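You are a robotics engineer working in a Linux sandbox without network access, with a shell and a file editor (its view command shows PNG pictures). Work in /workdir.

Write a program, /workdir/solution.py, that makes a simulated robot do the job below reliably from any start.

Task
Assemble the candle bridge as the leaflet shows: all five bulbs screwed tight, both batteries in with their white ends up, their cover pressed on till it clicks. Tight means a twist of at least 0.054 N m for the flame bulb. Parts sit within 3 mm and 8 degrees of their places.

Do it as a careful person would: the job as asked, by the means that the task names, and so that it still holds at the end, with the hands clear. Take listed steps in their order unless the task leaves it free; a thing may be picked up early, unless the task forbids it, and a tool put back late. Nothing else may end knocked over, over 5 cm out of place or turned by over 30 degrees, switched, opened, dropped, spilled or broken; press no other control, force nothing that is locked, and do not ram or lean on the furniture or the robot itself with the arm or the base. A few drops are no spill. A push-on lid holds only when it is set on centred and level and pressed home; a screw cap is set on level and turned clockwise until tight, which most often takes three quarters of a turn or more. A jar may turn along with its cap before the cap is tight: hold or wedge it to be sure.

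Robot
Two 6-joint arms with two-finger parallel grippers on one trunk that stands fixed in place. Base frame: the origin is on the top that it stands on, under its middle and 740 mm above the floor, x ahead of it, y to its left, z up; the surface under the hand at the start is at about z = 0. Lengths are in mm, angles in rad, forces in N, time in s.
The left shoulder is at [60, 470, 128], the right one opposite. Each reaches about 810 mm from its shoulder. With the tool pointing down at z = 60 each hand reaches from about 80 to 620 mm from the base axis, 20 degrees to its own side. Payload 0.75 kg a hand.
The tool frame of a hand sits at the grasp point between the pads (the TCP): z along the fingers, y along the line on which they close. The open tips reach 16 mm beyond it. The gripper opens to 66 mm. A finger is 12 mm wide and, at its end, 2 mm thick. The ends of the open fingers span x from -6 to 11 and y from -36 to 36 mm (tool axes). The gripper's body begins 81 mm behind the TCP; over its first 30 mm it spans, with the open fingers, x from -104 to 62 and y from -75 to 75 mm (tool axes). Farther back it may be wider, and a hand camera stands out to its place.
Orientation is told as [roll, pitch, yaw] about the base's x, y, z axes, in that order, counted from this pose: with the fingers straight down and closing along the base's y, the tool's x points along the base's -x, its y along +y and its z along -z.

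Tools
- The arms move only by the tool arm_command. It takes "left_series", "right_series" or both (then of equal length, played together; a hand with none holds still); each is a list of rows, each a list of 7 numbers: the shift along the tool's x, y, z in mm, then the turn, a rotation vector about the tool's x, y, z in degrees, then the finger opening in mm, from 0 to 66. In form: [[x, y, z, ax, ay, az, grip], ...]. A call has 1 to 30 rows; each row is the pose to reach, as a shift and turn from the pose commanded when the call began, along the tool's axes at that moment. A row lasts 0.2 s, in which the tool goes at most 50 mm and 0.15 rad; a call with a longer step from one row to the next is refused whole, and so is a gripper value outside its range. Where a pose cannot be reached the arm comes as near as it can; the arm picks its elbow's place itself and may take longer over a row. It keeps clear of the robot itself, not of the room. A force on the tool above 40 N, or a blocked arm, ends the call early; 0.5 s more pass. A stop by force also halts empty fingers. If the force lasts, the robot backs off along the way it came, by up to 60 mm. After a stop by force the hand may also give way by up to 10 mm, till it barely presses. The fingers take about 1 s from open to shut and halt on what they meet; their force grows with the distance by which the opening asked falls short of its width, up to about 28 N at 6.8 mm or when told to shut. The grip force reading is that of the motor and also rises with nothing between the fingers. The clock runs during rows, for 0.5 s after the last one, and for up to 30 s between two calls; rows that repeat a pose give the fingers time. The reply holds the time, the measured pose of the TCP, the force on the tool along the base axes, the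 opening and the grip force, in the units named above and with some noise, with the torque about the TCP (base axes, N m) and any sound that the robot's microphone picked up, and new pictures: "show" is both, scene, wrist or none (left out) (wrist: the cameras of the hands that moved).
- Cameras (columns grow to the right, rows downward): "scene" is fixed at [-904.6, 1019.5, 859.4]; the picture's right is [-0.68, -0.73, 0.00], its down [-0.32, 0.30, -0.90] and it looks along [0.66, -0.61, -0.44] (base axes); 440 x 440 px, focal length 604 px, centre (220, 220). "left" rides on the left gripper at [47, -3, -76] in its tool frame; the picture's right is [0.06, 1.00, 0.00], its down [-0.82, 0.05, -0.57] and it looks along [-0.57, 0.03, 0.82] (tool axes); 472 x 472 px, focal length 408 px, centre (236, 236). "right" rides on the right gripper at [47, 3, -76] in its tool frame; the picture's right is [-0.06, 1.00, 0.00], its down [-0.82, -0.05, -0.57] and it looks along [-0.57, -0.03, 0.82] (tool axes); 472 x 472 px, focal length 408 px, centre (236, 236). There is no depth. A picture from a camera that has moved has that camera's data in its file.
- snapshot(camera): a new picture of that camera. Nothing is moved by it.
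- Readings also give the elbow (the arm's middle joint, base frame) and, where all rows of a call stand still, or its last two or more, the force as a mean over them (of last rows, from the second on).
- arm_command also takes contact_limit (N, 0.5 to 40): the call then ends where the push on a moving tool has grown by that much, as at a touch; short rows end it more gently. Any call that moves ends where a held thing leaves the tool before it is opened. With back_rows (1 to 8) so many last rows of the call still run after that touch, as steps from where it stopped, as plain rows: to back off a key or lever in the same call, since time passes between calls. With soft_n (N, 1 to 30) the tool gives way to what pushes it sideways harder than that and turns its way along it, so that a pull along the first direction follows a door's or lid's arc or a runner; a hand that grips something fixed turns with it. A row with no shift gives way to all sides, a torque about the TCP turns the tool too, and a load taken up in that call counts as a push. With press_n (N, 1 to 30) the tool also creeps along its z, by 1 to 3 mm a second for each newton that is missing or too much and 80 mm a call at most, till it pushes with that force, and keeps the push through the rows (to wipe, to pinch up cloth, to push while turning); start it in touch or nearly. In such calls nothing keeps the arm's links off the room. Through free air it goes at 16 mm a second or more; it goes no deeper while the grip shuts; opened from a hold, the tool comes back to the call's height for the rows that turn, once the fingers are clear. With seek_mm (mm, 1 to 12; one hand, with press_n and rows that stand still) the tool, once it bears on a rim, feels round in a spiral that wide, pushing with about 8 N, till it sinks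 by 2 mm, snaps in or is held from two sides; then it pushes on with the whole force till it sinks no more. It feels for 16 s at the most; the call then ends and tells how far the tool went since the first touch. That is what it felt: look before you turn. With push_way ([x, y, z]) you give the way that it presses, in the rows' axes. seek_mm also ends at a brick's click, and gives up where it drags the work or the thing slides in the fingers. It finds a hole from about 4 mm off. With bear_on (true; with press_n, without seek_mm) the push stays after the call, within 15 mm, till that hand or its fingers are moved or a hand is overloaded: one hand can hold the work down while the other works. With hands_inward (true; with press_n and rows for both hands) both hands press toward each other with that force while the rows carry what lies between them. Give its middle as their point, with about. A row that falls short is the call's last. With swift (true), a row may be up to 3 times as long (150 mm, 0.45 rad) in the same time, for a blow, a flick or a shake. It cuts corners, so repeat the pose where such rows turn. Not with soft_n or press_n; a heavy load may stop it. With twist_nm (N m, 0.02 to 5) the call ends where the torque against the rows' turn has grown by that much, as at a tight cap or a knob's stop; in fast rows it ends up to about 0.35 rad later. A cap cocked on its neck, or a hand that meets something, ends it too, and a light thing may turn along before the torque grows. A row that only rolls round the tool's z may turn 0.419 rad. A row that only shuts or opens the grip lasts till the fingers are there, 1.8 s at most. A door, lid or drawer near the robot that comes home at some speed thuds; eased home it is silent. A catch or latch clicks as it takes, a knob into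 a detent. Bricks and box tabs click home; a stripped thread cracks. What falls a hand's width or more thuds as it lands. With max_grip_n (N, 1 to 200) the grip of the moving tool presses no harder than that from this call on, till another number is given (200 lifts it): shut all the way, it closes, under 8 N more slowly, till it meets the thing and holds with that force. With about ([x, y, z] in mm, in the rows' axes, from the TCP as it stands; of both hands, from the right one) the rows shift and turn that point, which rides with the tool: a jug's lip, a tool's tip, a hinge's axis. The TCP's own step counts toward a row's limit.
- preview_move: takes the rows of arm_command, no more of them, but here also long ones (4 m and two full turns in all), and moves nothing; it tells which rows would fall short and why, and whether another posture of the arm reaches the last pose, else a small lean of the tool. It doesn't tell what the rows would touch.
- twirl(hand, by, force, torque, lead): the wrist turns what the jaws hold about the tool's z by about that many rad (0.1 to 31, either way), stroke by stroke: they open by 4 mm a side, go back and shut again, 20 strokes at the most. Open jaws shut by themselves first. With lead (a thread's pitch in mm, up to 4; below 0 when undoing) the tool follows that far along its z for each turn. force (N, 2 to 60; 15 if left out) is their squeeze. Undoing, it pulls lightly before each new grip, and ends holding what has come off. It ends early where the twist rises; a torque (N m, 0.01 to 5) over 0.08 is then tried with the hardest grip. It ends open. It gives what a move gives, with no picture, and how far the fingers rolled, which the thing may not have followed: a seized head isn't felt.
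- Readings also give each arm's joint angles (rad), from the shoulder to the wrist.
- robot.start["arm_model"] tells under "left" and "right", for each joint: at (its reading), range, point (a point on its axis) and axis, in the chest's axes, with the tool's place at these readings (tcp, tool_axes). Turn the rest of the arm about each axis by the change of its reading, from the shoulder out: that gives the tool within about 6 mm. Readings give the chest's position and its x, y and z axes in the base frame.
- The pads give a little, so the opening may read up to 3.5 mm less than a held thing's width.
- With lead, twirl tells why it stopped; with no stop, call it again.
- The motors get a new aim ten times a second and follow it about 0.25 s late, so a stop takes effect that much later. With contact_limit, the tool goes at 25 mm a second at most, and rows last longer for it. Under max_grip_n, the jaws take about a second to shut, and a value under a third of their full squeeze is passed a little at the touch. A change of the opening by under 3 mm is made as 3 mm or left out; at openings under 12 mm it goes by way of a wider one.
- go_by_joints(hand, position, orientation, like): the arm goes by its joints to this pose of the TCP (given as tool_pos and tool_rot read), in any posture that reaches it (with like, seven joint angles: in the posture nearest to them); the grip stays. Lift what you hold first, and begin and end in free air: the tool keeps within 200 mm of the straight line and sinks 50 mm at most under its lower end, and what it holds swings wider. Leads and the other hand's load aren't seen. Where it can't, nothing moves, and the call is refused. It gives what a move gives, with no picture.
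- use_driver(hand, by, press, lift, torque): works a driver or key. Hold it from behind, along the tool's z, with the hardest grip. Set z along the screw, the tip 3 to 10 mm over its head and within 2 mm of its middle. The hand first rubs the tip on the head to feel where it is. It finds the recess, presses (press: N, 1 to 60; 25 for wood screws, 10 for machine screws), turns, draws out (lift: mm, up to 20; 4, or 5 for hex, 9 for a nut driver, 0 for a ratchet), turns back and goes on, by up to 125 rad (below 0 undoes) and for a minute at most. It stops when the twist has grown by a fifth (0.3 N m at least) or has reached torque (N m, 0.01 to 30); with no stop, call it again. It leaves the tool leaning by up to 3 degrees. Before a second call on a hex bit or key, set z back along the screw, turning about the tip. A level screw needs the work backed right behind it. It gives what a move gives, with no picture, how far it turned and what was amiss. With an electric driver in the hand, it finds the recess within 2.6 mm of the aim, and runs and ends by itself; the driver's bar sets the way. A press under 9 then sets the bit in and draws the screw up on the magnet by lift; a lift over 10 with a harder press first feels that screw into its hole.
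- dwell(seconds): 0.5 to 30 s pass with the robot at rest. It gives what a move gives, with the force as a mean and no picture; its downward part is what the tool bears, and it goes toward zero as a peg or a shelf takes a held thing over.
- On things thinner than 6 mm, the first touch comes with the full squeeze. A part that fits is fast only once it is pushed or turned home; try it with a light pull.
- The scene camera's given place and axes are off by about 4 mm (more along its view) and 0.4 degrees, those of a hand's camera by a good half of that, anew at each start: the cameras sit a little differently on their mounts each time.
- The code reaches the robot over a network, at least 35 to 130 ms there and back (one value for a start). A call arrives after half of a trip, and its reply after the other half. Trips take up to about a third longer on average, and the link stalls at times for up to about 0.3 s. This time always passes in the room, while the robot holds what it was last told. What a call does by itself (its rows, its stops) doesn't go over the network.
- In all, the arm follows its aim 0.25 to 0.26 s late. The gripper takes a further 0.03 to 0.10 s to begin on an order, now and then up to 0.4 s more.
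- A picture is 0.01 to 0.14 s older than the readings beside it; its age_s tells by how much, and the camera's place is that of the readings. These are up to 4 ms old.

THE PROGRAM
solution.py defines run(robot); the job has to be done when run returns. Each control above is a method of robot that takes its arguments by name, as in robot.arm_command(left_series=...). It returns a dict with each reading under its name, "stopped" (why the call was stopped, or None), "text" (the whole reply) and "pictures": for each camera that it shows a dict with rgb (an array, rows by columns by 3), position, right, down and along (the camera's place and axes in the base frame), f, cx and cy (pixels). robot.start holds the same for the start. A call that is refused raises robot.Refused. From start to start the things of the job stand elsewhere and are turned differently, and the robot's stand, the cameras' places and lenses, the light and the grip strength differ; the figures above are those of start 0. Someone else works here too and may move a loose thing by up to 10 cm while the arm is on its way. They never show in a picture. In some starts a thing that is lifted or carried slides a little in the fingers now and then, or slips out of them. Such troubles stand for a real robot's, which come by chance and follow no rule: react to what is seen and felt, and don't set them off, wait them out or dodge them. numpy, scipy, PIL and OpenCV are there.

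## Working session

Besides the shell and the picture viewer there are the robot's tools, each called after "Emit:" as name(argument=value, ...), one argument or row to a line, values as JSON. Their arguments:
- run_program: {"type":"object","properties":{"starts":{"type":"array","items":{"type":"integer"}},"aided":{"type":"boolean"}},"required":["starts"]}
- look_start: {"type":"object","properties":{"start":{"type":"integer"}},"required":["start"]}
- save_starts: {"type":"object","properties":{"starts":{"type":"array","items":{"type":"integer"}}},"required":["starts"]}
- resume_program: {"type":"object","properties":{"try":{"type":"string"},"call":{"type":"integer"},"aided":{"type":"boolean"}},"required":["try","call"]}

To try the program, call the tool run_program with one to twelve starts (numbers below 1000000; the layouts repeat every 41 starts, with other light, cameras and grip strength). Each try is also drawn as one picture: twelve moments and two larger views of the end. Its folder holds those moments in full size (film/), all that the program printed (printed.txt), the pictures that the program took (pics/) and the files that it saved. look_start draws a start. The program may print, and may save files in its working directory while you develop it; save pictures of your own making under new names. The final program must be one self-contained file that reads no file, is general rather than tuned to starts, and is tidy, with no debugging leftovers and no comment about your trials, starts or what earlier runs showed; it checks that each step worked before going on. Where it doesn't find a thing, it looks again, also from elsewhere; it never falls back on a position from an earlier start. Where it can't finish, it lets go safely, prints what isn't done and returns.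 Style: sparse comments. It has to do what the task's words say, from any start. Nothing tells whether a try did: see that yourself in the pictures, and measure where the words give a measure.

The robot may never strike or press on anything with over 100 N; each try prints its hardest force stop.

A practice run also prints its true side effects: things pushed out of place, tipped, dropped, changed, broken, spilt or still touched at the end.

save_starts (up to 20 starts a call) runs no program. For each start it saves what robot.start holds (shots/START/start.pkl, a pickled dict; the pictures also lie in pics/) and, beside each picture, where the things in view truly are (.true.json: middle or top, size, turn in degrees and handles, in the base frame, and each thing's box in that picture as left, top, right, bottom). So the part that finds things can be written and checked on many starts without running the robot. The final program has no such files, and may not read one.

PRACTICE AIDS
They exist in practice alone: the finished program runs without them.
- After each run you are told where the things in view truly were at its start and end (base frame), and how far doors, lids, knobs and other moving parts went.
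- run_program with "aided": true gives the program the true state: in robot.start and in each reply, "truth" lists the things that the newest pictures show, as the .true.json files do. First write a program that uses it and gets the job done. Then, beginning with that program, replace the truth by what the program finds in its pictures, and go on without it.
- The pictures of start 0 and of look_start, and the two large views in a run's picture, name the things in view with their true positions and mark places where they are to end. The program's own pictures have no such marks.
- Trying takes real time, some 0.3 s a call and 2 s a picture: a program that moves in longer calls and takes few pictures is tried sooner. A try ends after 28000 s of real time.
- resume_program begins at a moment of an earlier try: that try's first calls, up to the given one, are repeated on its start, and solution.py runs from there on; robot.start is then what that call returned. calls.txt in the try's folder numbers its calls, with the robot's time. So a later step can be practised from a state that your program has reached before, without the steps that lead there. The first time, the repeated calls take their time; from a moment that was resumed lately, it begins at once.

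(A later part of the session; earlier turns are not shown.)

Emit:
run_program(
  starts=[668,617,621,625,629,633,637,641,645,649],
)

```text
start 668: the program ran to its end; ended at 1340 s after 670 calls; force stops 0; side effects: none; picture: runs/057_start668/film.png
truly, at the start (base frame, mm): candle bridge middle [241.0, 32.0, 64.0], turned 126.0 degrees; candle collar middle [245.0, 265.0, 15.0], turned -90.0 degrees; candle sleeve middle [351.0, 183.0, 11.0], turned -180.0 degrees; candle collar middle [166.0, 362.0, 11.0], turned -32.0 degrees; candle sleeve middle [514.0, 280.0, 11.0], turned -91.0 degrees; candle collar middle [174.0, 245.0, 13.0], turned 57.0 degrees; candle sleeve middle [387.0, 396.0, 32.0], turned -136.0 degrees; candle collar middle [344.0, 479.0, 15.0], turned 23.0 degrees; candle sleeve middle [414.0, 295.0, 32.0], turned -76.0 degrees; candle collar middle [282.0, 380.0, 15.0], turned -100.0 degrees; candle sleeve middle [323.0, 256.0, 32.0], turned -74.0 degrees; battery middle [298.0, -397.0, 25.0], turned 90.0 degrees; battery middle [313.0, -267.0, 33.0], turned -110.0 degrees; flame bulb middle [194.0, -158.0, 34.0], turned -149.0 degrees; flame bulb middle [357.0, -239.0, 34.0], turned 155.0 degrees; flame bulb middle [418.0, -69.0, 9.0], turned -2.0 degrees
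truly, at the end (base frame, mm): candle bridge middle [229.0, -49.0, 64.0], turned -167.0 degrees; candle collar middle [126.0, -103.0, 37.0], turned 62.0 degrees; candle sleeve middle [181.0, -91.0, 85.0], turned 107.0 degrees; candle collar middle [235.0, -79.0, 73.0], turned 107.0 degrees; candle sleeve middle [236.0, -78.0, 103.0], turned -101.0 degrees; candle collar middle [180.0, -90.0, 55.0], turned -112.0 degrees; candle sleeve middle [290.0, -66.0, 85.0], turned 71.0 degrees; candle sleeve middle [126.0, -104.0, 67.0], turned -142.0 degrees; candle collar middle [290.0, -66.0, 55.0], turned 73.0 degrees; flame bulb middle [290.0, -66.0, 127.0], turned 97.0 degrees; flame bulb middle [181.0, -91.0, 127.0], turned 126.0 degrees; flame bulb middle [126.0, -103.0, 109.0], turned 55.0 degrees; flame bulb middle [235.0, -78.0, 145.0], turned -130.0 degrees; battery cover middle [221.0, -14.0, 56.0], turned 12.0 degrees; parts board middle [330.0, 349.0, 12.0], turned -90.0 degrees; parts board middle [330.0, -260.0, 12.0], turned -90.0 degrees
Setback: the cover is not where it was.
The candle bridge is assembled.

start 617: the program ran to its end; ended at 1305 s after 650 calls; force stops 0; side effects: none; picture: runs/057_start617/film.png
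truly, at the start (base frame, mm): candle bridge middle [220.0, -83.0, 64.0], turned -151.0 degrees; candle collar middle [172.0, 148.0, 12.0], turned -1.0 degrees; candle sleeve middle [258.0, 348.0, 32.0], turned -68.0 degrees; candle collar middle [243.0, 214.0, 15.0], turned -170.0 degrees; candle sleeve middle [286.0, 421.0, 11.0], turned 0.0 degrees; candle collar middle [250.0, 137.0, 15.0], turned -90.0 degrees; candle sleeve middle [381.0, 247.0, 32.0], turned -80.0 degrees; candle collar middle [331.0, 112.0, 12.0], turned 9.0 degrees; candle sleeve middle [457.0, 319.0, 32.0], turned -11.0 degrees; candle collar middle [396.0, 385.0, 13.0], turned 122.0 degrees; candle sleeve middle [462.0, 214.0, 32.0], turned 164.0 degrees; battery middle [437.0, -425.0, 33.0], turned -163.0 degrees; battery middle [352.0, -376.0, 33.0], turned 43.0 degrees; flame bulb middle [203.0, -332.0, 34.0], turned -78.0 degrees; flame bulb middle [218.0, -403.0, 34.0], turned 126.0 degrees; flame bulb middle [182.0, -263.0, 34.0], turned 92.0 degrees
truly, at the end (base frame, mm): candle bridge middle [222.0, -47.0, 64.0], turned -164.0 degrees; candle collar middle [123.0, -107.0, 37.0], turned -104.0 degrees; candle sleeve middle [177.0, -92.0, 85.0], turned 115.0 degrees; candle collar middle [285.0, -61.0, 55.0], turned -51.0 degrees; candle sleeve middle [231.0, -77.0, 103.0], turned 35.0 degrees; candle collar middle [176.0, -91.0, 55.0], turned 162.0 degrees; candle sleeve middle [285.0, -61.0, 85.0], turned -68.0 degrees; candle collar middle [339.0, -45.0, 37.0], turned -111.0 degrees; candle sleeve middle [123.0, -107.0, 67.0], turned -52.0 degrees; candle collar middle [231.0, -77.0, 73.0], turned -84.0 degrees; candle sleeve middle [339.0, -45.0, 67.0], turned 110.0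 degrees; flame bulb middle [284.0, -61.0, 127.0], turned -49.0 degrees; flame bulb middle [177.0, -92.0, 127.0], turned 148.0 degrees; flame bulb middle [123.0, -107.0, 109.0], turned -60.0 degrees; flame bulb middle [231.0, -76.0, 145.0], turned 54.0 degrees; flame bulb middle [338.0, -45.0, 109.0], turned 85.0 degrees
Setback: the collar was missed.
The candle bridge is assembled.

start 621: the program ran to its end; ended at 1249 s after 641 calls; force stops 0; side effects: none; picture: runs/057_start621/film.png
truly, at the start (base frame, mm): candle bridge middle [272.0, -10.0, 64.0], turned -51.0 degrees; candle sleeve middle [486.0, 262.0, 32.0], turned 108.0 degrees; candle collar middle [218.0, 427.0, 11.0], turned 2.0 degrees; candle sleeve middle [500.0, 191.0, 32.0], turned 33.0 degrees; candle collar middle [242.0, 356.0, 15.0], turned -36.0 degrees; candle sleeve middle [398.0, 333.0, 32.0], turned -90.0 degrees; candle collar middle [306.0, 366.0, 15.0], turned -96.0 degrees; candle sleeve middle [555.0, 267.0, 24.0], turned 2.0 degrees; candle collar middle [422.0, 257.0, 15.0], turned 148.0 degrees; candle sleeve middle [360.0, 380.0, 32.0], turned -170.0 degrees; battery middle [528.0, -367.0, 33.0], turned -74.0 degrees; battery middle [516.0, -450.0, 25.0], turned 161.0 degrees; flame bulb middle [215.0, -379.0, 26.0], turned -19.0 degrees; flame bulb middle [231.0, -279.0, 34.0], turned 57.0 degrees; flame bulb middle [289.0, -423.0, 34.0], turned 35.0 degrees; flame bulb middle [483.0, -276.0, 34.0], turned -160.0 degrees
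truly, at the end (base frame, mm): candle bridge middle [256.0, -90.0, 64.0], turned 14.0 degrees; candle collar middle [195.0, -75.0, 55.0], turned -121.0 degrees; candle sleeve middle [140.0, -88.0, 67.0], turned 49.0 degrees; candle collar middle [249.0, -62.0, 73.0], turned 147.0 degrees; candle sleeve middle [357.0, -35.0, 67.0], turned 12.0 degrees; candle collar middle [303.0, -49.0, 55.0], turned 154.0 degrees; candle sleeve middle [303.0, -48.0, 85.0], turned 99.0 degrees; candle collar middle [357.0, -34.0, 37.0], turned -54.0 degrees; candle sleeve middle [194.0, -74.0, 85.0], turned -59.0 degrees; candle collar middle [141.0, -88.0, 37.0], turned 97.0 degrees; candle sleeve middle [249.0, -61.0, 103.0], turned 11.0 degrees; flame bulb middle [249.0, -61.0, 145.0], turned -13.0 degrees; flame bulb middle [195.0, -75.0, 127.0], turned 50.0 degrees; flame bulb middle [303.0, -48.0, 127.0], turned 53.0 degrees; flame bulb middle [140.0, -88.0, 109.0], turned 121.0 degrees; flame bulb middle [358.0, -35.0, 109.0], turned 154.0 degrees
The candle bridge is assembled.

start 625: the program ran to its end; ended at 1255 s after 639 calls; force stops 0; side effects: none; picture: runs/057_start625/film.png
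truly, at the start (base frame, mm): candle bridge middle [222.0, -8.0, 64.0], turned 145.0 degrees; candle collar middle [31.0, 172.0, 7.0], turned 110.0 degrees; candle sleeve middle [324.0, 137.0, 11.0], turned 177.0 degrees; candle collar middle [34.0, 335.0, 7.0], turned -143.0 degrees; candle sleeve middle [244.0, 233.0, 32.0], turned -39.0 degrees; candle sleeve middle [416.0, 293.0, 32.0], turned 29.0 degrees; candle collar middle [296.0, 361.0, 15.0], turned -75.0 degrees; candle sleeve middle [386.0, 245.0, 32.0], turned -95.0 degrees; candle collar middle [342.0, 435.0, 13.0], turned 103.0 degrees; candle sleeve middle [396.0, 342.0, 32.0], turned -4.0 degrees; battery middle [354.0, -410.0, 33.0], turned -144.0 degrees; battery middle [275.0, -391.0, 33.0], turned 116.0 degrees; flame bulb middle [172.0, -288.0, 34.0], turned 0.0 degrees; flame bulb middle [125.0, -173.0, 26.0], turned -174.0 degrees; flame bulb middle [132.0, -219.0, 34.0], turned -25.0 degrees; flame bulb middle [373.0, -368.0, 34.0], turned 21.0 degrees
truly, at the end (base frame, mm): candle bridge middle [233.0, -30.0, 64.0], turned -167.0 degrees; candle collar middle [348.0, -35.0, 37.0], turned -148.0 degrees; candle sleeve middle [240.0, -59.0, 103.0], turned -11.0 degrees; candle collar middle [239.0, -59.0, 73.0], turned 74.0 degrees; candle sleeve middle [348.0, -34.0, 67.0], turned 101.0 degrees; candle collar middle [185.0, -72.0, 55.0], turned 156.0 degrees; candle sleeve middle [294.0, -47.0, 85.0], turned 56.0 degrees; candle collar middle [294.0, -47.0, 55.0], turned 102.0 degrees; candle sleeve middle [185.0, -72.0, 85.0], turned -137.0 degrees; candle collar middle [130.0, -85.0, 37.0], turned -66.0 degrees; candle sleeve middle [131.0, -84.0, 67.0], turned -41.0 degrees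; flame bulb middle [185.0, -72.0, 127.0], turned 55.0 degrees; flame bulb middle [349.0, -34.0, 109.0], turned 85.0 degrees; flame bulb middle [294.0, -47.0, 127.0], turned -76.0 degrees; flame bulb middle [130.0, -84.0, 109.0], turned -81.0 degrees; flame bulb middle [239.0, -59.0, 145.0], turned -13.0 degrees
The candle bridge is assembled.

start 629: the program ran to its end; ended at 1302 s after 658 calls; force stops 0; side effects: none; picture: runs/057_start629/film.png
truly, at the start (base frame, mm): candle bridge middle [302.0, 24.0, 64.0], turned -19.0 degrees; candle collar middle [228.0, 291.0, 15.0], turned 127.0 degrees; candle sleeve middle [304.0, 406.0, 32.0], turned 59.0 degrees; candle collar middle [103.0, 262.0, 7.0], turned -97.0 degrees; candle sleeve middle [300.0, 334.0, 32.0], turned -168.0 degrees; candle collar middle [188.0, 443.0, 15.0], turned -38.0 degrees; candle sleeve middle [441.0, 276.0, 32.0], turned 1.0 degrees; candle collar middle [320.0, 265.0, 15.0], turned -90.0 degrees; candle sleeve middle [513.0, 414.0, 11.0], turned -88.0 degrees; candle collar middle [321.0, 466.0, 15.0], turned 104.0 degrees; candle sleeve middle [349.0, 322.0, 32.0], turned 157.0 degrees; battery middle [323.0, -349.0, 33.0], turned -48.0 degrees; battery middle [434.0, -98.0, 7.0], turned -180.0 degrees; flame bulb middle [194.0, -157.0, 34.0], turned 23.0 degrees; flame bulb middle [241.0, -140.0, 34.0], turned 90.0 degrees; flame bulb middle [210.0, -228.0, 34.0], turned -129.0 degrees
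truly, at the end (base frame, mm): candle bridge middle [233.0, -27.0, 64.0], turned -163.0 degrees; candle collar middle [135.0, -88.0, 37.0], turned -81.0 degrees; candle sleeve middle [189.0, -72.0, 85.0], turned -179.0 degrees; candle collar middle [188.0, -72.0, 55.0], turned 140.0 degrees; candle sleeve middle [295.0, -40.0, 85.0], turned -65.0 degrees; candle collar middle [242.0, -55.0, 73.0], turned 96.0 degrees; candle sleeve middle [349.0, -24.0, 67.0], turned -55.0 degrees; candle collar middle [349.0, -23.0, 37.0], turned 51.0 degrees; candle sleeve middle [242.0, -56.0, 103.0], turned 173.0 degrees; candle collar middle [295.0, -40.0, 55.0], turned -76.0 degrees; candle sleeve middle [135.0, -88.0, 67.0], turned -115.0 degrees; flame bulb middle [349.0, -23.0, 109.0], turned 55.0 degrees; flame bulb middle [135.0, -88.0, 109.0], turned 84.0 degrees; flame bulb middle [242.0, -56.0, 145.0], turned -95.0 degrees; flame bulb middle [296.0, -39.0, 127.0], turned 99.0 degrees; flame bulb middle [189.0, -72.0, 127.0], turned -53.0 degrees
The candle bridge is assembled.

start 633: the program ran to its end; ended at 1204 s after 634 calls; force stops 0; side effects: none; picture: runs/057_start633/film.png
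truly, at the start (base frame, mm): candle bridge middle [283.0, -58.0, 64.0], turned -150.0 degrees; candle sleeve middle [461.0, 292.0, 32.0], turned -170.0 degrees; candle collar middle [239.0, 339.0, 15.0], turned -31.0 degrees; candle sleeve middle [291.0, 328.0, 32.0], turned 172.0 degrees; candle collar middle [172.0, 153.0, 15.0], turned 105.0 degrees; candle sleeve middle [420.0, 345.0, 32.0], turned 142.0 degrees; candle collar middle [304.0, 163.0, 15.0], turned -149.0 degrees; candle sleeve middle [448.0, 203.0, 32.0], turned -41.0 degrees; candle collar middle [367.0, 379.0, 15.0], turned -25.0 degrees; candle sleeve middle [284.0, 389.0, 32.0], turned -5.0 degrees; battery middle [354.0, -414.0, 33.0], turned -119.0 degrees; battery middle [290.0, -241.0, 33.0], turned -157.0 degrees; flame bulb middle [147.0, -307.0, 26.0], turned 49.0 degrees; flame bulb middle [195.0, -397.0, 34.0], turned 66.0 degrees; flame bulb middle [430.0, -303.0, 34.0], turned 92.0 degrees; flame bulb middle [277.0, -458.0, 34.0], turned -68.0 degrees
truly, at the end (base frame, mm): candle bridge middle [238.0, -29.0, 64.0], turned -166.0 degrees; candle collar middle [245.0, -58.0, 73.0], turned 18.0 degrees; candle collar middle [191.0, -72.0, 55.0], turned 152.0 degrees; candle collar middle [354.0, -31.0, 37.0], turned -173.0 degrees; candle sleeve middle [300.0, -44.0, 85.0], turned 101.0 degrees; candle collar middle [137.0, -86.0, 37.0], turned -86.0 degrees; candle sleeve middle [354.0, -30.0, 67.0], turned -90.0 degrees; candle collar middle [299.0, -44.0, 55.0], turned 51.0 degrees; candle sleeve middle [245.0, -58.0, 103.0], turned 139.0 degrees; flame bulb middle [354.0, -30.0, 109.0], turned 121.0 degrees; flame bulb middle [300.0, -44.0, 127.0], turned -28.0 degrees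; battery cover middle [229.0, 6.0, 56.0], turned 14.0 degrees; parts board middle [330.0, -360.0, 12.0], turned -90.0 degrees; parts board middle [313.0, 272.0, 12.0], turned -94.0 degrees
The candle bridge is assembled.

start 637: the program ran to its end; ended at 1292 s after 665 calls; force stops 0; side effects: none; picture: runs/057_start637/film.png
truly, at the start (base frame, mm): candle bridge middle [341.0, -55.0, 64.0], turned -175.0 degrees; candle collar middle [240.0, 437.0, 12.0], turned -160.0 degrees; candle sleeve middle [500.0, 251.0, 32.0], turned -128.0 degrees; candle collar middle [288.0, 242.0, 15.0], turned 162.0 degrees; candle sleeve middle [346.0, 408.0, 32.0], turned 151.0 degrees; candle collar middle [216.0, 239.0, 11.0], turned -70.0 degrees; candle sleeve middle [342.0, 237.0, 32.0], turned 68.0 degrees; candle collar middle [308.0, 167.0, 14.0], turned -11.0 degrees; candle sleeve middle [560.0, 413.0, 11.0], turned 92.0 degrees; candle collar middle [513.0, 329.0, 15.0], turned -23.0 degrees; candle sleeve middle [439.0, 359.0, 32.0], turned 166.0 degrees; battery middle [463.0, -383.0, 33.0], turned -57.0 degrees; battery middle [500.0, -364.0, 33.0], turned 44.0 degrees; flame bulb middle [293.0, -387.0, 34.0], turned -32.0 degrees; flame bulb middle [260.0, -261.0, 34.0], turned 173.0 degrees; flame bulb middle [282.0, -163.0, 26.0], turned -175.0 degrees
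truly, at the end (base frame, mm): candle bridge middle [238.0, -32.0, 64.0], turned -165.0 degrees; candle collar middle [246.0, -61.0, 73.0], turned -8.0 degrees; candle sleeve middle [355.0, -33.0, 67.0], turned -178.0 degrees; candle collar middle [138.0, -89.0, 37.0], turned -42.0 degrees; candle sleeve middle [300.0, -47.0, 85.0], turned -31.0 degrees; candle collar middle [192.0, -75.0, 55.0], turned 133.0 degrees; candle sleeve middle [137.0, -89.0, 67.0], turned 11.0 degrees; candle collar middle [354.0, -33.0, 37.0], turned 73.0 degrees; candle sleeve middle [247.0, -61.0, 103.0], turned 119.0 degrees; candle collar middle [300.0, -47.0, 55.0], turned 42.0 degrees; candle sleeve middle [192.0, -75.0, 85.0], turned -160.0 degrees; flame bulb middle [246.0, -61.0, 145.0], turned -77.0 degrees; flame bulb middle [192.0, -75.0, 127.0], turned -140.0 degrees; flame bulb middle [354.0, -33.0, 109.0], turned -160.0 degrees; flame bulb middle [138.0, -89.0, 109.0], turned -17.0 degrees; flame bulb middle [300.0, -47.0, 127.0], turned 107.0 degrees
The candle bridge is assembled.

start 641: the program ran to its end; ended at 1365 s after 692 calls; force stops 0; side effects: none; picture: runs/057_start641/film.png
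truly, at the start (base frame, mm): candle bridge middle [345.0, 2.0, 64.0], turned -6.0 degrees; candle collar middle [284.0, 429.0, 15.0], turned -146.0 degrees; candle sleeve middle [540.0, 457.0, 11.0], turned -29.0 degrees; candle collar middle [186.0, 197.0, 7.0], turned -72.0 degrees; candle sleeve middle [458.0, 183.0, 32.0], turned 160.0 degrees; candle collar middle [280.0, 237.0, 15.0], turned -78.0 degrees; candle sleeve middle [331.0, 237.0, 32.0], turned -117.0 degrees; candle collar middle [381.0, 178.0, 15.0], turned 27.0 degrees; candle sleeve middle [562.0, 343.0, 11.0], turned 89.0 degrees; candle collar middle [393.0, 387.0, 15.0], turned 165.0 degrees; candle sleeve middle [571.0, 267.0, 11.0], turned -90.0 degrees; battery middle [423.0, -150.0, 7.0], turned 0.0 degrees; battery middle [413.0, -336.0, 33.0], turned -162.0 degrees; flame bulb middle [238.0, -287.0, 34.0], turned -20.0 degrees; flame bulb middle [167.0, -234.0, 9.0], turned -88.0 degrees; flame bulb middle [250.0, -329.0, 34.0], turned -125.0 degrees
truly, at the end (base frame, mm): candle bridge middle [251.0, -84.0, 64.0], turned 16.0 degrees; candle collar middle [242.0, -55.0, 73.0], turned -44.0 degrees; candle sleeve middle [189.0, -71.0, 85.0], turned -49.0 degrees; candle collar middle [296.0, -40.0, 55.0], turned 9.0 degrees; candle sleeve middle [135.0, -87.0, 67.0], turned 120.0 degrees; candle collar middle [350.0, -25.0, 37.0], turned -19.0 degrees; candle sleeve middle [350.0, -24.0, 67.0], turned -61.0 degrees; candle collar middle [135.0, -87.0, 37.0], turned 14.0 degrees; candle sleeve middle [242.0, -55.0, 103.0], turned 171.0 degrees; candle collar middle [188.0, -71.0, 55.0], turned -82.0 degrees; candle sleeve middle [295.0, -40.0, 85.0], turned -37.0 degrees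; flame bulb middle [188.0, -71.0, 127.0], turned -75.0 degrees; flame bulb middle [242.0, -55.0, 145.0], turned 2.0 degrees; flame bulb middle [296.0, -40.0, 127.0], turned -99.0 degrees; flame bulb middle [135.0, -87.0, 109.0], turned -30.0 degrees; flame bulb middle [350.0, -24.0, 109.0], turned 82.0 degrees
The candle bridge is assembled.

start 645: the program ran to its end; ended at 1200 s after 646 calls; force stops 0; side effects: none; picture: runs/057_start645/film.png
truly, at the start (base frame, mm): candle bridge middle [347.0, -9.0, 64.0], turned 0.0 degrees; candle collar middle [271.0, 174.0, 15.0], turned -106.0 degrees; candle sleeve middle [341.0, 466.0, 11.0], turned -1.0 degrees; candle collar middle [254.0, 274.0, 15.0], turned -47.0 degrees; candle sleeve middle [468.0, 296.0, 32.0], turned -41.0 degrees; candle collar middle [223.0, 401.0, 15.0], turned 43.0 degrees; candle sleeve middle [502.0, 240.0, 32.0], turned 120.0 degrees; candle collar middle [459.0, 160.0, 13.0], turned 16.0 degrees; candle sleeve middle [323.0, 335.0, 32.0], turned 119.0 degrees; candle collar middle [361.0, 224.0, 15.0], turned 55.0 degrees; candle sleeve middle [410.0, 460.0, 11.0], turned -2.0 degrees; battery middle [468.0, -420.0, 33.0], turned 13.0 degrees; battery middle [472.0, -371.0, 33.0], turned 104.0 degrees; flame bulb middle [265.0, -333.0, 34.0], turned -154.0 degrees; flame bulb middle [240.0, -402.0, 34.0], turned 106.0 degrees; flame bulb middle [269.0, -249.0, 34.0], turned 29.0 degrees
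truly, at the end (base frame, mm): candle bridge middle [250.0, -91.0, 64.0], turned 16.0 degrees; candle collar middle [188.0, -78.0, 55.0], turned 46.0 degrees; candle sleeve middle [242.0, -62.0, 103.0], turned 171.0 degrees; candle collar middle [349.0, -31.0, 37.0], turned 62.0 degrees; candle sleeve middle [349.0, -31.0, 67.0], turned -78.0 degrees; candle collar middle [242.0, -62.0, 73.0], turned 154.0 degrees; candle sleeve middle [134.0, -94.0, 67.0], turned 58.0 degrees; candle collar middle [295.0, -47.0, 55.0], turned -57.0 degrees; candle sleeve middle [188.0, -78.0, 85.0], turned -148.0 degrees; candle collar middle [134.0, -94.0, 37.0], turned 68.0 degrees; candle sleeve middle [295.0, -47.0, 85.0], turned -175.0 degrees; flame bulb middle [295.0, -46.0, 127.0], turned -102.0 degrees; flame bulb middle [241.0, -62.0, 145.0], turned 120.0 degrees; flame bulb middle [188.0, -78.0, 127.0], turned 72.0 degrees; flame bulb middle [134.0, -93.0, 109.0], turned -101.0 degrees; flame bulb middle [349.0, -30.0, 109.0], turned -154.0 degrees
The candle bridge is assembled.

start 649: the program ran to its end; ended at 1312 s after 656 calls; force stops 0; side effects: none; picture: runs/057_start649/film.png
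truly, at the start (base frame, mm): candle bridge middle [294.0, -49.0, 64.0], turned -15.0 degrees; candle sleeve middle [392.0, 130.0, 32.0], turned -173.0 degrees; candle collar middle [116.0, 213.0, 7.0], turned 124.0 degrees; candle sleeve middle [313.0, 215.0, 32.0], turned -51.0 degrees; candle collar middle [174.0, 360.0, 13.0], turned 1.0 degrees; candle sleeve middle [478.0, 227.0, 32.0], turned 29.0 degrees; candle collar middle [325.0, 372.0, 15.0], turned 80.0 degrees; candle sleeve middle [457.0, 325.0, 32.0], turned 179.0 degrees; candle sleeve middle [286.0, 154.0, 32.0], turned 97.0 degrees; battery middle [456.0, -233.0, 33.0], turned 116.0 degrees; battery middle [277.0, -238.0, 33.0], turned 168.0 degrees; flame bulb middle [210.0, -259.0, 34.0], turned 81.0 degrees; flame bulb middle [194.0, -456.0, 34.0], turned -139.0 degrees; flame bulb middle [173.0, -305.0, 26.0], turned -30.0 degrees; flame bulb middle [441.0, -353.0, 34.0], turned 21.0 degrees; flame bulb middle [321.0, -480.0, 34.0], turned -179.0 degrees
truly, at the end (base frame, mm): candle bridge middle [251.0, -91.0, 64.0], turned 14.0 degrees; candle collar middle [190.0, -75.0, 55.0], turned 22.0 degrees; candle sleeve middle [245.0, -62.0, 103.0], turned -165.0 degrees; candle collar middle [353.0, -35.0, 37.0], turned -107.0 degrees; candle sleeve middle [190.0, -75.0, 85.0], turned 3.0 degrees; candle collar middle [244.0, -62.0, 73.0], turned 120.0 degrees; candle sleeve middle [353.0, -35.0, 67.0], turned -4.0 degrees; candle collar middle [298.0, -49.0, 55.0], turned -125.0 degrees; candle sleeve middle [136.0, -88.0, 67.0], turned 108.0 degrees; candle collar middle [136.0, -88.0, 37.0], turned -100.0 degrees; candle sleeve middle [299.0, -48.0, 85.0], turned 82.0 degrees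; flame bulb middle [190.0, -75.0, 127.0], turned 122.0 degrees; flame bulb middle [244.0, -62.0, 145.0], turned 21.0 degrees; flame bulb middle [299.0, -48.0, 127.0], turned -56.0 degrees; flame bulb middle [135.0, -88.0, 109.0], turned -51.0 degrees; flame bulb middle [353.0, -35.0, 109.0], turned -141.0 degrees
Setback: the collar has to be taken another way.
The candle bridge is assembled.
```

```bash
cd /workdir && cp -r src src_bak_057; for s in 617 649; do echo == $s; grep -B5 -A4 "TROUBLE" runs/057_start$s/dbg.txt | cut -c1-175; done; grep -c STALLED runs/057*/dbg.txt | tr '\n' ' '; grep -h "HEARD\|STOP\|NOTE" runs/057*/dbg.txt | grep -v "snap\|NOTE route [3-8]\." | cut -c1-120 | sort | uniq -c | sort -rn | head -20; df -h /workdir | tail -1
```

```text
== 617
CHECKPOINT 102
SLOT 3 collar
  pick collar right [333.44 111.42  11.44] up 0.94 lean 0 cost 6.47 score 0.92 157 [ 0.46 -1.23  0.4   0.6   3.55  0.78]
    at [0.11 0.56 0.77 0.43 0.07 0.09] [-13.7 -24.6   1. ]
    grip 0.0 0.3
TROUBLE the collar was missed pick
lead collar [333.9  110.19  11.85]
  new collar [414.4   67.12   6.13] 1.0 0.88
  pick collar left [414.4   67.12   6.13] up 1.00 lean 20 cost 7.65 score 0.93 186 [-0.15 -0.66 -0.07 -0.   -0.01  2.6 ]
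    at [-0.79 -0.34 -0.5  -0.31 -0.14  0.08] [-0.6 -0.4  3.7]
== 649
    bridge 0.65 820 [ 0.05  0.17  0.18 -0.01  0.09 -0.14]
    seen collar 0.77 119 7885 0.81 [-0.01 -0.37  1.83 -0.14 -0.47 -0.25]
CHECKPOINT 209
SLOT 7 collar
  pick collar left [175.6  359.96  13.33] up 0.93 lean 38 cost 10.48 score 0.93 155 [-0.24  0.12 -1.47  7.51 -2.88  0.4 ]
TROUBLE the collar has to be taken another way pick
  pick collar left [175.36 360.08  11.85] up 0.92 lean 38 cost 10.75 score 0.82 170 [ 0.1   0.06  0.4   0.44  0.61 -0.09]
    at [-0.5   0.65 -0.47 -0.21 -0.26 -0.36] [ 0.7 -0.9  8.1]
    grip 37.7 18.5
    load 0.83 324 [-0.16 -0.05 -0.57  0.49 -0.26 -0.17]
runs/057_start617/dbg.txt:0 runs/057_start621/dbg.txt:1 runs/057_start625/dbg.txt:0 runs/057_start629/dbg.txt:0 runs/057_start633/dbg.txt:0 runs/057_start637/dbg.txt:0 runs/057_start641/dbg.txt:2 runs/057_start645/dbg.txt:0 runs/057_start649/dbg.txt:0 runs/057_start668/dbg.txt:0       1 NOTE route 10.51 [-0.7, 40.0, 12.9, 20.9]
      1 NOTE binds
/dev/vda        252G   28G   54G  35% /
```

Emit:
run_program(
  starts=[618,622,626,630,634,638,642,646,650,652],
)

```text
start 618: the program ran to its end; ended at 1313 s after 667 calls; force stops 0; side effects: none; picture: runs/058_start618/film.png
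truly, at the start (base frame, mm): candle bridge middle [314.0, -35.0, 64.0], turned -15.0 degrees; candle collar middle [179.0, 203.0, 7.0], turned -135.0 degrees; candle sleeve middle [490.0, 318.0, 32.0], turned -165.0 degrees; candle collar middle [129.0, 275.0, 7.0], turned -141.0 degrees; candle sleeve middle [352.0, 349.0, 32.0], turned 93.0 degrees; candle collar middle [294.0, 264.0, 15.0], turned 59.0 degrees; candle sleeve middle [409.0, 342.0, 32.0], turned -59.0 degrees; candle collar middle [424.0, 261.0, 15.0], turned -14.0 degrees; candle sleeve middle [517.0, 247.0, 32.0], turned 179.0 degrees; candle collar middle [476.0, 425.0, 15.0], turned 173.0 degrees; candle sleeve middle [322.0, 189.0, 32.0], turned 166.0 degrees; battery middle [443.0, -442.0, 33.0], turned -55.0 degrees; battery middle [499.0, -290.0, 33.0], turned 24.0 degrees; flame bulb middle [197.0, -230.0, 9.0], turned -104.0 degrees; flame bulb middle [295.0, -132.0, 9.0], turned -4.0 degrees; flame bulb middle [275.0, -403.0, 34.0], turned 10.0 degrees
truly, at the end (base frame, mm): candle bridge middle [241.0, -33.0, 64.0], turned -165.0 degrees; candle collar middle [195.0, -76.0, 55.0], turned 57.0 degrees; candle sleeve middle [357.0, -33.0, 67.0], turned 144.0 degrees; candle collar middle [249.0, -62.0, 73.0], turned 27.0 degrees; candle sleeve middle [249.0, -62.0, 103.0], turned -176.0 degrees; candle collar middle [357.0, -33.0, 37.0], turned -176.0 degrees; candle sleeve middle [195.0, -77.0, 85.0], turned 2.0 degrees; candle collar middle [302.0, -48.0, 55.0], turned 36.0 degrees; candle sleeve middle [303.0, -47.0, 85.0], turned 148.0 degrees; candle collar middle [141.0, -92.0, 37.0], turned 170.0 degrees; candle sleeve middle [141.0, -91.0, 67.0], turned 135.0 degrees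; flame bulb middle [249.0, -62.0, 145.0], turned 109.0 degrees; flame bulb middle [195.0, -77.0, 127.0], turned 110.0 degrees; flame bulb middle [303.0, -47.0, 127.0], turned -33.0 degrees; flame bulb middle [141.0, -91.0, 109.0], turned 23.0 degrees; flame bulb middle [357.0, -33.0, 109.0], turned 86.0 degrees
Setback: the collar is not where it was.
The candle bridge is assembled.

start 622: the program ran to its end; ended at 1233 s after 641 calls; force stops 0; side effects: none; picture: runs/058_start622/film.png
truly, at the start (base frame, mm): candle bridge middle [287.0, -5.0, 64.0], turned -36.0 degrees; candle collar middle [287.0, 390.0, 15.0], turned -174.0 degrees; candle sleeve middle [497.0, 415.0, 32.0], turned 91.0 degrees; candle collar middle [174.0, 373.0, 7.0], turned -156.0 degrees; candle sleeve middle [335.0, 468.0, 11.0], turned 180.0 degrees; candle collar middle [217.0, 255.0, 11.0], turned -15.0 degrees; candle sleeve middle [501.0, 319.0, 32.0], turned -126.0 degrees; candle collar middle [390.0, 434.0, 13.0], turned -108.0 degrees; candle sleeve middle [442.0, 415.0, 32.0], turned -113.0 degrees; candle collar middle [401.0, 183.0, 15.0], turned -168.0 degrees; candle sleeve middle [504.0, 210.0, 32.0], turned 137.0 degrees; battery middle [341.0, -354.0, 33.0], turned 14.0 degrees; battery middle [476.0, -397.0, 33.0], turned 34.0 degrees; flame bulb middle [223.0, -376.0, 34.0], turned 37.0 degrees; flame bulb middle [173.0, -220.0, 9.0], turned 87.0 degrees; flame bulb middle [337.0, -316.0, 34.0], turned -40.0 degrees
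truly, at the end (base frame, mm): candle bridge middle [248.0, -88.0, 64.0], turned 13.0 degrees; candle collar middle [350.0, -33.0, 37.0], turned -69.0 degrees; candle sleeve middle [186.0, -72.0, 85.0], turned 23.0 degrees; candle collar middle [241.0, -59.0, 73.0], turned -36.0 degrees; candle sleeve middle [241.0, -59.0, 103.0], turned -80.0 degrees; candle collar middle [295.0, -46.0, 55.0], turned -143.0 degrees; candle sleeve middle [131.0, -85.0, 67.0], turned 146.0 degrees; candle collar middle [186.0, -72.0, 55.0], turned 113.0 degrees; candle sleeve middle [295.0, -46.0, 85.0], turned 98.0 degrees; candle collar middle [132.0, -85.0, 37.0], turned 167.0 degrees; candle sleeve middle [350.0, -33.0, 67.0], turned 100.0 degrees; flame bulb middle [295.0, -46.0, 127.0], turned 25.0 degrees; flame bulb middle [241.0, -59.0, 145.0], turned -80.0 degrees; flame bulb middle [186.0, -72.0, 127.0], turned -20.0 degrees; flame bulb middle [350.0, -33.0, 109.0], turned -26.0 degrees; flame bulb middle [132.0, -85.0, 109.0], turned -122.0 degrees
Setback: left hand out of reach, approached as far as the arm can.
The candle bridge is assembled.

start 626: the program ran to its end; ended at 1227 s after 647 calls; force stops 0; side effects: none; picture: runs/058_start626/film.png
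truly, at the start (base frame, mm): candle bridge middle [324.0, -63.0, 64.0], turned -95.0 degrees; candle collar middle [182.0, 125.0, 13.0], turned -156.0 degrees; candle sleeve middle [503.0, 307.0, 11.0], turned 95.0 degrees; candle sleeve middle [427.0, 242.0, 32.0], turned 77.0 degrees; candle collar middle [152.0, 244.0, 7.0], turned -78.0 degrees; candle sleeve middle [340.0, 385.0, 32.0], turned -97.0 degrees; candle collar middle [285.0, 390.0, 13.0], turned -143.0 degrees; candle sleeve middle [353.0, 250.0, 32.0], turned -137.0 degrees; candle collar middle [438.0, 352.0, 15.0], turned 100.0 degrees; candle sleeve middle [287.0, 154.0, 32.0], turned 127.0 degrees; battery middle [289.0, -236.0, 33.0], turned 66.0 degrees; battery middle [355.0, -327.0, 33.0], turned -15.0 degrees; flame bulb middle [163.0, -239.0, 26.0], turned -180.0 degrees; flame bulb middle [226.0, -276.0, 34.0], turned 135.0 degrees; flame bulb middle [184.0, -343.0, 34.0], turned -146.0 degrees; flame bulb middle [308.0, -456.0, 34.0], turned 149.0 degrees
truly, at the end (base frame, mm): candle bridge middle [236.0, -34.0, 64.0], turned -163.0 degrees; candle collar middle [352.0, -31.0, 37.0], turned 160.0 degrees; candle sleeve middle [245.0, -64.0, 103.0], turned 126.0 degrees; candle collar middle [245.0, -64.0, 73.0], turned 130.0 degrees; candle sleeve middle [298.0, -48.0, 85.0], turned 24.0 degrees; candle collar middle [298.0, -47.0, 55.0], turned 38.0 degrees; candle sleeve middle [191.0, -79.0, 85.0], turned 67.0 degrees; candle collar middle [191.0, -80.0, 55.0], turned 57.0 degrees; candle sleeve middle [138.0, -95.0, 67.0], turned -177.0 degrees; candle collar middle [138.0, -96.0, 37.0], turned 66.0 degrees; candle sleeve middle [351.0, -31.0, 67.0], turned 114.0 degrees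; flame bulb middle [298.0, -47.0, 127.0], turned 145.0 degrees; flame bulb middle [191.0, -79.0, 127.0], turned -175.0 degrees; flame bulb middle [245.0, -63.0, 145.0], turned -152.0 degrees; flame bulb middle [138.0, -96.0, 109.0], turned 68.0 degrees; flame bulb middle [352.0, -31.0, 109.0], turned -5.0 degrees
Setback: the collar is not where it was.
The candle bridge is assembled.

start 630: the program ran to its end; ended at 1208 s after 643 calls; force stops 0; side effects: none; picture: runs/058_start630/film.png
truly, at the start (base frame, mm): candle bridge middle [321.0, 52.0, 64.0], turned -69.0 degrees; candle collar middle [182.0, 263.0, 15.0], turned 103.0 degrees; candle sleeve middle [369.0, 358.0, 32.0], turned 121.0 degrees; candle collar middle [204.0, 472.0, 15.0], turned -93.0 degrees; candle sleeve middle [450.0, 284.0, 32.0], turned -177.0 degrees; candle collar middle [172.0, 324.0, 12.0], turned -103.0 degrees; candle sleeve middle [469.0, 513.0, 11.0], turned 175.0 degrees; candle collar middle [308.0, 316.0, 15.0], turned -177.0 degrees; candle sleeve middle [476.0, 338.0, 32.0], turned -87.0 degrees; candle collar middle [362.0, 411.0, 15.0], turned -4.0 degrees; candle sleeve middle [417.0, 375.0, 32.0], turned -106.0 degrees; battery middle [392.0, -381.0, 33.0], turned -134.0 degrees; battery middle [396.0, -264.0, 33.0], turned -57.0 degrees; flame bulb middle [182.0, -182.0, 17.0], turned -92.0 degrees; flame bulb middle [220.0, -144.0, 34.0], turned -43.0 degrees; flame bulb middle [159.0, -239.0, 26.0], turned -144.0 degrees
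truly, at the end (base frame, mm): candle bridge middle [239.0, -25.0, 64.0], turned -166.0 degrees; candle collar middle [300.0, -41.0, 55.0], turned -11.0 degrees; candle sleeve middle [300.0, -41.0, 85.0], turned -156.0 degrees; candle collar middle [192.0, -68.0, 55.0], turned -69.0 degrees; candle sleeve middle [355.0, -27.0, 67.0], turned 126.0 degrees; candle collar middle [246.0, -54.0, 73.0], turned 50.0 degrees; candle sleeve middle [246.0, -55.0, 103.0], turned 16.0 degrees; candle collar middle [354.0, -27.0, 37.0], turned -34.0 degrees; candle sleeve middle [138.0, -81.0, 67.0], turned -162.0 degrees; candle collar middle [138.0, -81.0, 37.0], turned 3.0 degrees; candle sleeve middle [192.0, -68.0, 85.0], turned 164.0 degrees; flame bulb middle [300.0, -41.0, 127.0], turned -133.0 degrees; flame bulb middle [137.0, -82.0, 109.0], turned -110.0 degrees; flame bulb middle [246.0, -54.0, 145.0], turned -167.0 degrees; flame bulb middle [192.0, -68.0, 127.0], turned 87.0 degrees; flame bulb middle [355.0, -27.0, 109.0], turned -90.0 degrees
The candle bridge is assembled.

start 634: the program ran to its end; ended at 1320 s after 685 calls; force stops 0; side effects: none; picture: runs/058_start634/film.png
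truly, at the start (base frame, mm): candle bridge middle [361.0, -43.0, 64.0], turned 24.0 degrees; candle collar middle [262.0, 200.0, 15.0], turned 20.0 degrees; candle sleeve middle [379.0, 231.0, 32.0], turned 1.0 degrees; candle collar middle [292.0, 324.0, 15.0], turned 132.0 degrees; candle sleeve middle [507.0, 309.0, 32.0], turned 67.0 degrees; candle sleeve middle [501.0, 195.0, 32.0], turned 79.0 degrees; candle collar middle [369.0, 304.0, 15.0], turned -17.0 degrees; candle sleeve middle [329.0, 209.0, 32.0], turned -9.0 degrees; candle collar middle [463.0, 435.0, 13.0], turned -76.0 degrees; candle sleeve middle [398.0, 457.0, 11.0], turned -178.0 degrees; battery middle [512.0, -351.0, 33.0], turned -75.0 degrees; battery middle [317.0, -470.0, 7.0], turned 0.0 degrees; flame bulb middle [288.0, -392.0, 34.0], turned -4.0 degrees; flame bulb middle [218.0, -239.0, 26.0], turned -31.0 degrees; flame bulb middle [264.0, -198.0, 34.0], turned 45.0 degrees; flame bulb middle [349.0, -361.0, 34.0], turned 110.0 degrees
truly, at the end (base frame, mm): candle bridge middle [244.0, -73.0, 64.0], turned 24.0 degrees; candle collar middle [282.0, -22.0, 55.0], turned -123.0 degrees; candle sleeve middle [181.0, -69.0, 85.0], turned 63.0 degrees; candle collar middle [333.0, 1.0, 37.0], turned -133.0 degrees; candle sleeve middle [130.0, -91.0, 67.0], turned -8.0 degrees; candle collar middle [231.0, -46.0, 73.0], turned -144.0 degrees; candle sleeve middle [334.0, 1.0, 67.0], turned 33.0 degrees; candle collar middle [130.0, -92.0, 37.0], turned 81.0 degrees; candle sleeve middle [282.0, -22.0, 85.0], turned -24.0 degrees; candle collar middle [181.0, -69.0, 55.0], turned 126.0 degrees; candle sleeve middle [231.0, -45.0, 103.0], turned 29.0 degrees; flame bulb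 middle [283.0, -22.0, 127.0], turned -15.0 degrees; flame bulb middle [181.0, -68.0, 127.0], turned -34.0 degrees; flame bulb middle [130.0, -92.0, 109.0], turned -39.0 degrees; flame bulb middle [334.0, 1.0, 109.0], turned 129.0 degrees; flame bulb middle [232.0, -45.0, 145.0], turned -89.0 degrees
The candle bridge is assembled.

start 638: the program ran to its end; ended at 1278 s after 660 calls; force stops 0; side effects: none; picture: runs/058_start638/film.png
truly, at the start (base frame, mm): candle bridge middle [194.0, -63.0, 64.0], turned 58.0 degrees; candle collar middle [187.0, 203.0, 15.0], turned -80.0 degrees; candle sleeve middle [379.0, 127.0, 32.0], turned -87.0 degrees; candle collar middle [193.0, 271.0, 15.0], turned -45.0 degrees; candle sleeve middle [329.0, 171.0, 32.0], turned 19.0 degrees; candle collar middle [16.0, 343.0, 7.0], turned -83.0 degrees; candle sleeve middle [234.0, 424.0, 11.0], turned 3.0 degrees; candle collar middle [392.0, 270.0, 15.0], turned -154.0 degrees; candle sleeve middle [247.0, 304.0, 32.0], turned 103.0 degrees; candle collar middle [374.0, 348.0, 15.0], turned -24.0 degrees; candle sleeve middle [401.0, 198.0, 32.0], turned 28.0 degrees; battery middle [230.0, -307.0, 33.0], turned -125.0 degrees; battery middle [390.0, -425.0, 33.0], turned 78.0 degrees; flame bulb middle [101.0, -274.0, 9.0], turned -78.0 degrees; flame bulb middle [173.0, -313.0, 34.0], turned 55.0 degrees; flame bulb middle [296.0, -368.0, 34.0], turned -5.0 degrees
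truly, at the end (base frame, mm): candle bridge middle [251.0, -90.0, 64.0], turned 15.0 degrees; candle collar middle [351.0, -32.0, 37.0], turned 49.0 degrees; candle sleeve middle [351.0, -32.0, 67.0], turned -99.0 degrees; candle collar middle [297.0, -46.0, 55.0], turned -139.0 degrees; candle sleeve middle [190.0, -76.0, 85.0], turned -24.0 degrees; candle collar middle [244.0, -62.0, 73.0], turned 158.0 degrees; candle sleeve middle [243.0, -62.0, 103.0], turned -102.0 degrees; candle collar middle [136.0, -91.0, 37.0], turned -147.0 degrees; candle sleeve middle [298.0, -47.0, 85.0], turned -144.0 degrees; candle collar middle [189.0, -77.0, 55.0], turned 56.0 degrees; candle sleeve middle [135.0, -90.0, 67.0], turned -11.0 degrees; flame bulb middle [243.0, -61.0, 145.0], turned -158.0 degrees; flame bulb middle [189.0, -76.0, 127.0], turned 101.0 degrees; flame bulb middle [297.0, -46.0, 127.0], turned -25.0 degrees; flame bulb middle [351.0, -31.0, 109.0], turned -59.0 degrees; flame bulb middle [135.0, -91.0, 109.0], turned 105.0 degrees
The candle bridge is assembled.

start 642: the program ran to its end; ended at 1257 s after 661 calls; force stops 0; side effects: none; picture: runs/058_start642/film.png
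truly, at the start (base frame, mm): candle bridge middle [337.0, -59.0, 64.0], turned -54.0 degrees; candle collar middle [159.0, 257.0, 11.0], turned 75.0 degrees; candle sleeve middle [346.0, 426.0, 11.0], turned 177.0 degrees; candle collar middle [201.0, 174.0, 15.0], turned 7.0 degrees; candle sleeve middle [418.0, 205.0, 32.0], turned -89.0 degrees; candle collar middle [185.0, 383.0, 15.0], turned -111.0 degrees; candle sleeve middle [458.0, 192.0, 32.0], turned 104.0 degrees; candle collar middle [347.0, 135.0, 15.0], turned -163.0 degrees; candle sleeve middle [430.0, 366.0, 32.0], turned 31.0 degrees; candle collar middle [296.0, 220.0, 15.0], turned 87.0 degrees; candle sleeve middle [430.0, 150.0, 32.0], turned -91.0 degrees; battery middle [439.0, -469.0, 33.0], turned 27.0 degrees; battery middle [296.0, -279.0, 33.0], turned 141.0 degrees; flame bulb middle [404.0, -537.0, 9.0], turned -179.0 degrees; flame bulb middle [324.0, -379.0, 34.0], turned 62.0 degrees; battery cover middle [457.0, -390.0, 22.0], turned -2.0 degrees
truly, at the end (base frame, mm): candle bridge middle [244.0, -92.0, 64.0], turned 14.0 degrees; candle collar middle [291.0, -49.0, 55.0], turned -19.0 degrees; candle sleeve middle [238.0, -63.0, 103.0], turned -76.0 degrees; candle collar middle [346.0, -36.0, 37.0], turned 93.0 degrees; candle sleeve middle [129.0, -91.0, 67.0], turned -145.0 degrees; candle collar middle [237.0, -64.0, 73.0], turned 73.0 degrees; candle sleeve middle [183.0, -77.0, 85.0], turned 109.0 degrees; candle collar middle [183.0, -77.0, 55.0], turned 78.0 degrees; candle collar middle [129.0, -91.0, 37.0], turned -173.0 degrees; candle sleeve middle [292.0, -50.0, 85.0], turned -109.0 degrees; flame bulb middle [183.0, -77.0, 127.0], turned -175.0 degrees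; flame bulb middle [346.0, -36.0, 109.0], turned 5.0 degrees; flame bulb middle [237.0, -63.0, 145.0], turned 89.0 degrees; flame bulb middle [291.0, -49.0, 127.0], turned -152.0 degrees; flame bulb middle [128.0, -90.0, 109.0], turned -102.0 degrees; battery cover middle [253.0, -127.0, 56.0], turned 15.0 degrees
The candle bridge is assembled.

start 646: the program ran to its end; ended at 1274 s after 656 calls; force stops 0; side effects: none; picture: runs/058_start646/film.png
truly, at the start (base frame, mm): candle bridge middle [255.0, 46.0, 64.0], turned -100.0 degrees; candle collar middle [135.0, 283.0, 7.0], turned -2.0 degrees; candle sleeve middle [570.0, 477.0, 11.0], turned -85.0 degrees; candle collar middle [270.0, 376.0, 15.0], turned 42.0 degrees; candle sleeve middle [407.0, 356.0, 32.0], turned -2.0 degrees; candle collar middle [223.0, 450.0, 12.0], turned 147.0 degrees; candle sleeve middle [397.0, 429.0, 32.0], turned -98.0 degrees; candle collar middle [370.0, 265.0, 15.0], turned -90.0 degrees; candle sleeve middle [328.0, 398.0, 32.0], turned -83.0 degrees; candle collar middle [332.0, 466.0, 15.0], turned -26.0 degrees; candle sleeve middle [498.0, 378.0, 32.0], turned -89.0 degrees; battery middle [500.0, -185.0, 33.0], turned 36.0 degrees; battery middle [442.0, -353.0, 33.0], turned 176.0 degrees; flame bulb middle [205.0, -206.0, 26.0], turned -24.0 degrees; flame bulb middle [267.0, -178.0, 34.0], turned -151.0 degrees; flame bulb middle [424.0, -145.0, 34.0], turned 30.0 degrees
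truly, at the end (base frame, mm): candle bridge middle [243.0, -22.0, 64.0], turned -164.0 degrees; candle collar middle [305.0, -37.0, 55.0], turned -103.0 degrees; candle sleeve middle [252.0, -52.0, 103.0], turned 11.0 degrees; candle collar middle [198.0, -67.0, 55.0], turned 177.0 degrees; candle sleeve middle [144.0, -81.0, 67.0], turned -93.0 degrees; candle collar middle [252.0, -52.0, 73.0], turned -71.0 degrees; candle sleeve middle [306.0, -36.0, 85.0], turned -9.0 degrees; candle collar middle [360.0, -21.0, 37.0], turned 52.0 degrees; candle sleeve middle [197.0, -66.0, 85.0], turned -5.0 degrees; candle collar middle [144.0, -82.0, 37.0], turned 71.0 degrees; candle sleeve middle [360.0, -21.0, 67.0], turned -136.0 degrees; flame bulb middle [198.0, -66.0, 127.0], turned 0.0 degrees; flame bulb middle [144.0, -82.0, 109.0], turned 126.0 degrees; flame bulb middle [252.0, -51.0, 145.0], turned 31.0 degrees; flame bulb middle [305.0, -36.0, 127.0], turned 115.0 degrees; flame bulb middle [359.0, -21.0, 109.0], turned 74.0 degrees
The candle bridge is assembled.

start 650: the program ran to its end; ended at 1314 s after 678 calls; force stops 0; side effects: none; picture: runs/058_start650/film.png
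truly, at the start (base frame, mm): candle bridge middle [285.0, 45.0, 64.0], turned -117.0 degrees; candle collar middle [71.0, 284.0, 7.0], turned 127.0 degrees; candle sleeve middle [513.0, 299.0, 11.0], turned 94.0 degrees; candle sleeve middle [298.0, 272.0, 32.0], turned 29.0 degrees; candle sleeve middle [323.0, 479.0, 32.0], turned -175.0 degrees; candle collar middle [389.0, 474.0, 15.0], turned -98.0 degrees; candle sleeve middle [437.0, 297.0, 32.0], turned -3.0 degrees; candle sleeve middle [369.0, 328.0, 32.0], turned -31.0 degrees; battery middle [464.0, -216.0, 33.0], turned -173.0 degrees; battery middle [394.0, -359.0, 33.0], turned -100.0 degrees; flame bulb middle [189.0, -220.0, 34.0], turned 145.0 degrees; flame bulb middle [199.0, -161.0, 34.0], turned -115.0 degrees; flame bulb middle [295.0, -270.0, 34.0], turned 9.0 degrees; flame bulb middle [359.0, -168.0, 20.0], turned 73.0 degrees; battery cover middle [310.0, -343.0, 22.0], turned 43.0 degrees; bridge leaflet middle [580.0, 45.0, 133.0], turned -90.0 degrees
truly, at the end (base frame, mm): candle bridge middle [243.0, -29.0, 64.0], turned -164.0 degrees; candle collar middle [198.0, -74.0, 55.0], turned 5.0 degrees; candle sleeve middle [251.0, -57.0, 103.0], turned 104.0 degrees; candle collar middle [305.0, -42.0, 55.0], turned 3.0 degrees; candle sleeve middle [145.0, -89.0, 67.0], turned -163.0 degrees; candle collar middle [252.0, -58.0, 73.0], turned -74.0 degrees; candle sleeve middle [198.0, -74.0, 85.0], turned -23.0 degrees; candle collar middle [145.0, -89.0, 37.0], turned 83.0 degrees; candle sleeve middle [359.0, -26.0, 67.0], turned -44.0 degrees; candle collar middle [359.0, -26.0, 37.0], turned 6.0 degrees; candle sleeve middle [305.0, -42.0, 85.0], turned 82.0 degrees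; flame bulb middle [305.0, -42.0, 127.0], turned 156.0 degrees; flame bulb middle [359.0, -26.0, 109.0], turned 145.0 degrees; flame bulb middle [198.0, -73.0, 127.0], turned -108.0 degrees; flame bulb middle [144.0, -89.0, 109.0], turned -82.0 degrees; flame bulb middle [252.0, -58.0, 145.0], turned -9.0 degrees
Setback: stopped in row 7 (right hand): the held thing left the tool; the commanded pose is now the measured one.
The candle bridge is assembled.

start 652: the program ran to its end; ended at 1252 s after 651 calls; force stops 0; side effects: none; picture: runs/058_start652/film.png
truly, at the start (base frame, mm): candle bridge middle [352.0, -43.0, 64.0], turned 81.0 degrees; candle collar middle [217.0, 308.0, 15.0], turned -162.0 degrees; candle collar middle [245.0, 240.0, 15.0], turned -90.0 degrees; candle sleeve middle [470.0, 309.0, 32.0], turned 139.0 degrees; candle collar middle [169.0, 185.0, 11.0], turned -168.0 degrees; candle sleeve middle [267.0, 153.0, 32.0], turned 86.0 degrees; candle sleeve middle [258.0, 369.0, 32.0], turned -12.0 degrees; candle collar middle [319.0, 344.0, 15.0], turned 140.0 degrees; candle sleeve middle [453.0, 222.0, 32.0], turned -128.0 degrees; battery middle [447.0, -386.0, 33.0], turned 52.0 degrees; battery middle [340.0, -234.0, 33.0], turned -77.0 degrees; flame bulb middle [214.0, -263.0, 34.0], turned -113.0 degrees; flame bulb middle [230.0, -463.0, 34.0], turned -48.0 degrees; flame bulb middle [292.0, -380.0, 34.0], turned 141.0 degrees; flame bulb middle [475.0, -318.0, 34.0], turned -4.0 degrees; battery cover middle [407.0, -447.0, 22.0], turned -127.0 degrees
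truly, at the end (base frame, mm): candle bridge middle [249.0, -91.0, 64.0], turned 17.0 degrees; candle collar middle [240.0, -63.0, 73.0], turned -12.0 degrees; candle sleeve middle [294.0, -46.0, 85.0], turned 2.0 degrees; candle collar middle [348.0, -31.0, 37.0], turned 31.0 degrees; candle sleeve middle [347.0, -30.0, 67.0], turned 101.0 degrees; candle collar middle [187.0, -79.0, 55.0], turned 43.0 degrees; candle sleeve middle [187.0, -78.0, 85.0], turned -75.0 degrees; candle collar middle [133.0, -94.0, 37.0], turned 150.0 degrees; candle sleeve middle [241.0, -62.0, 103.0], turned 110.0 degrees; candle collar middle [294.0, -47.0, 55.0], turned 52.0 degrees; candle sleeve middle [133.0, -94.0, 67.0], turned 165.0 degrees; flame bulb middle [348.0, -30.0, 109.0], turned -78.0 degrees; flame bulb middle [294.0, -46.0, 127.0], turned -7.0 degrees; flame bulb middle [240.0, -62.0, 145.0], turned 61.0 degrees; flame bulb middle [187.0, -78.0, 127.0], turned -164.0 degrees; battery cover middle [259.0, -125.0, 56.0], turned 17.0 degrees
The candle bridge is assembled.
```

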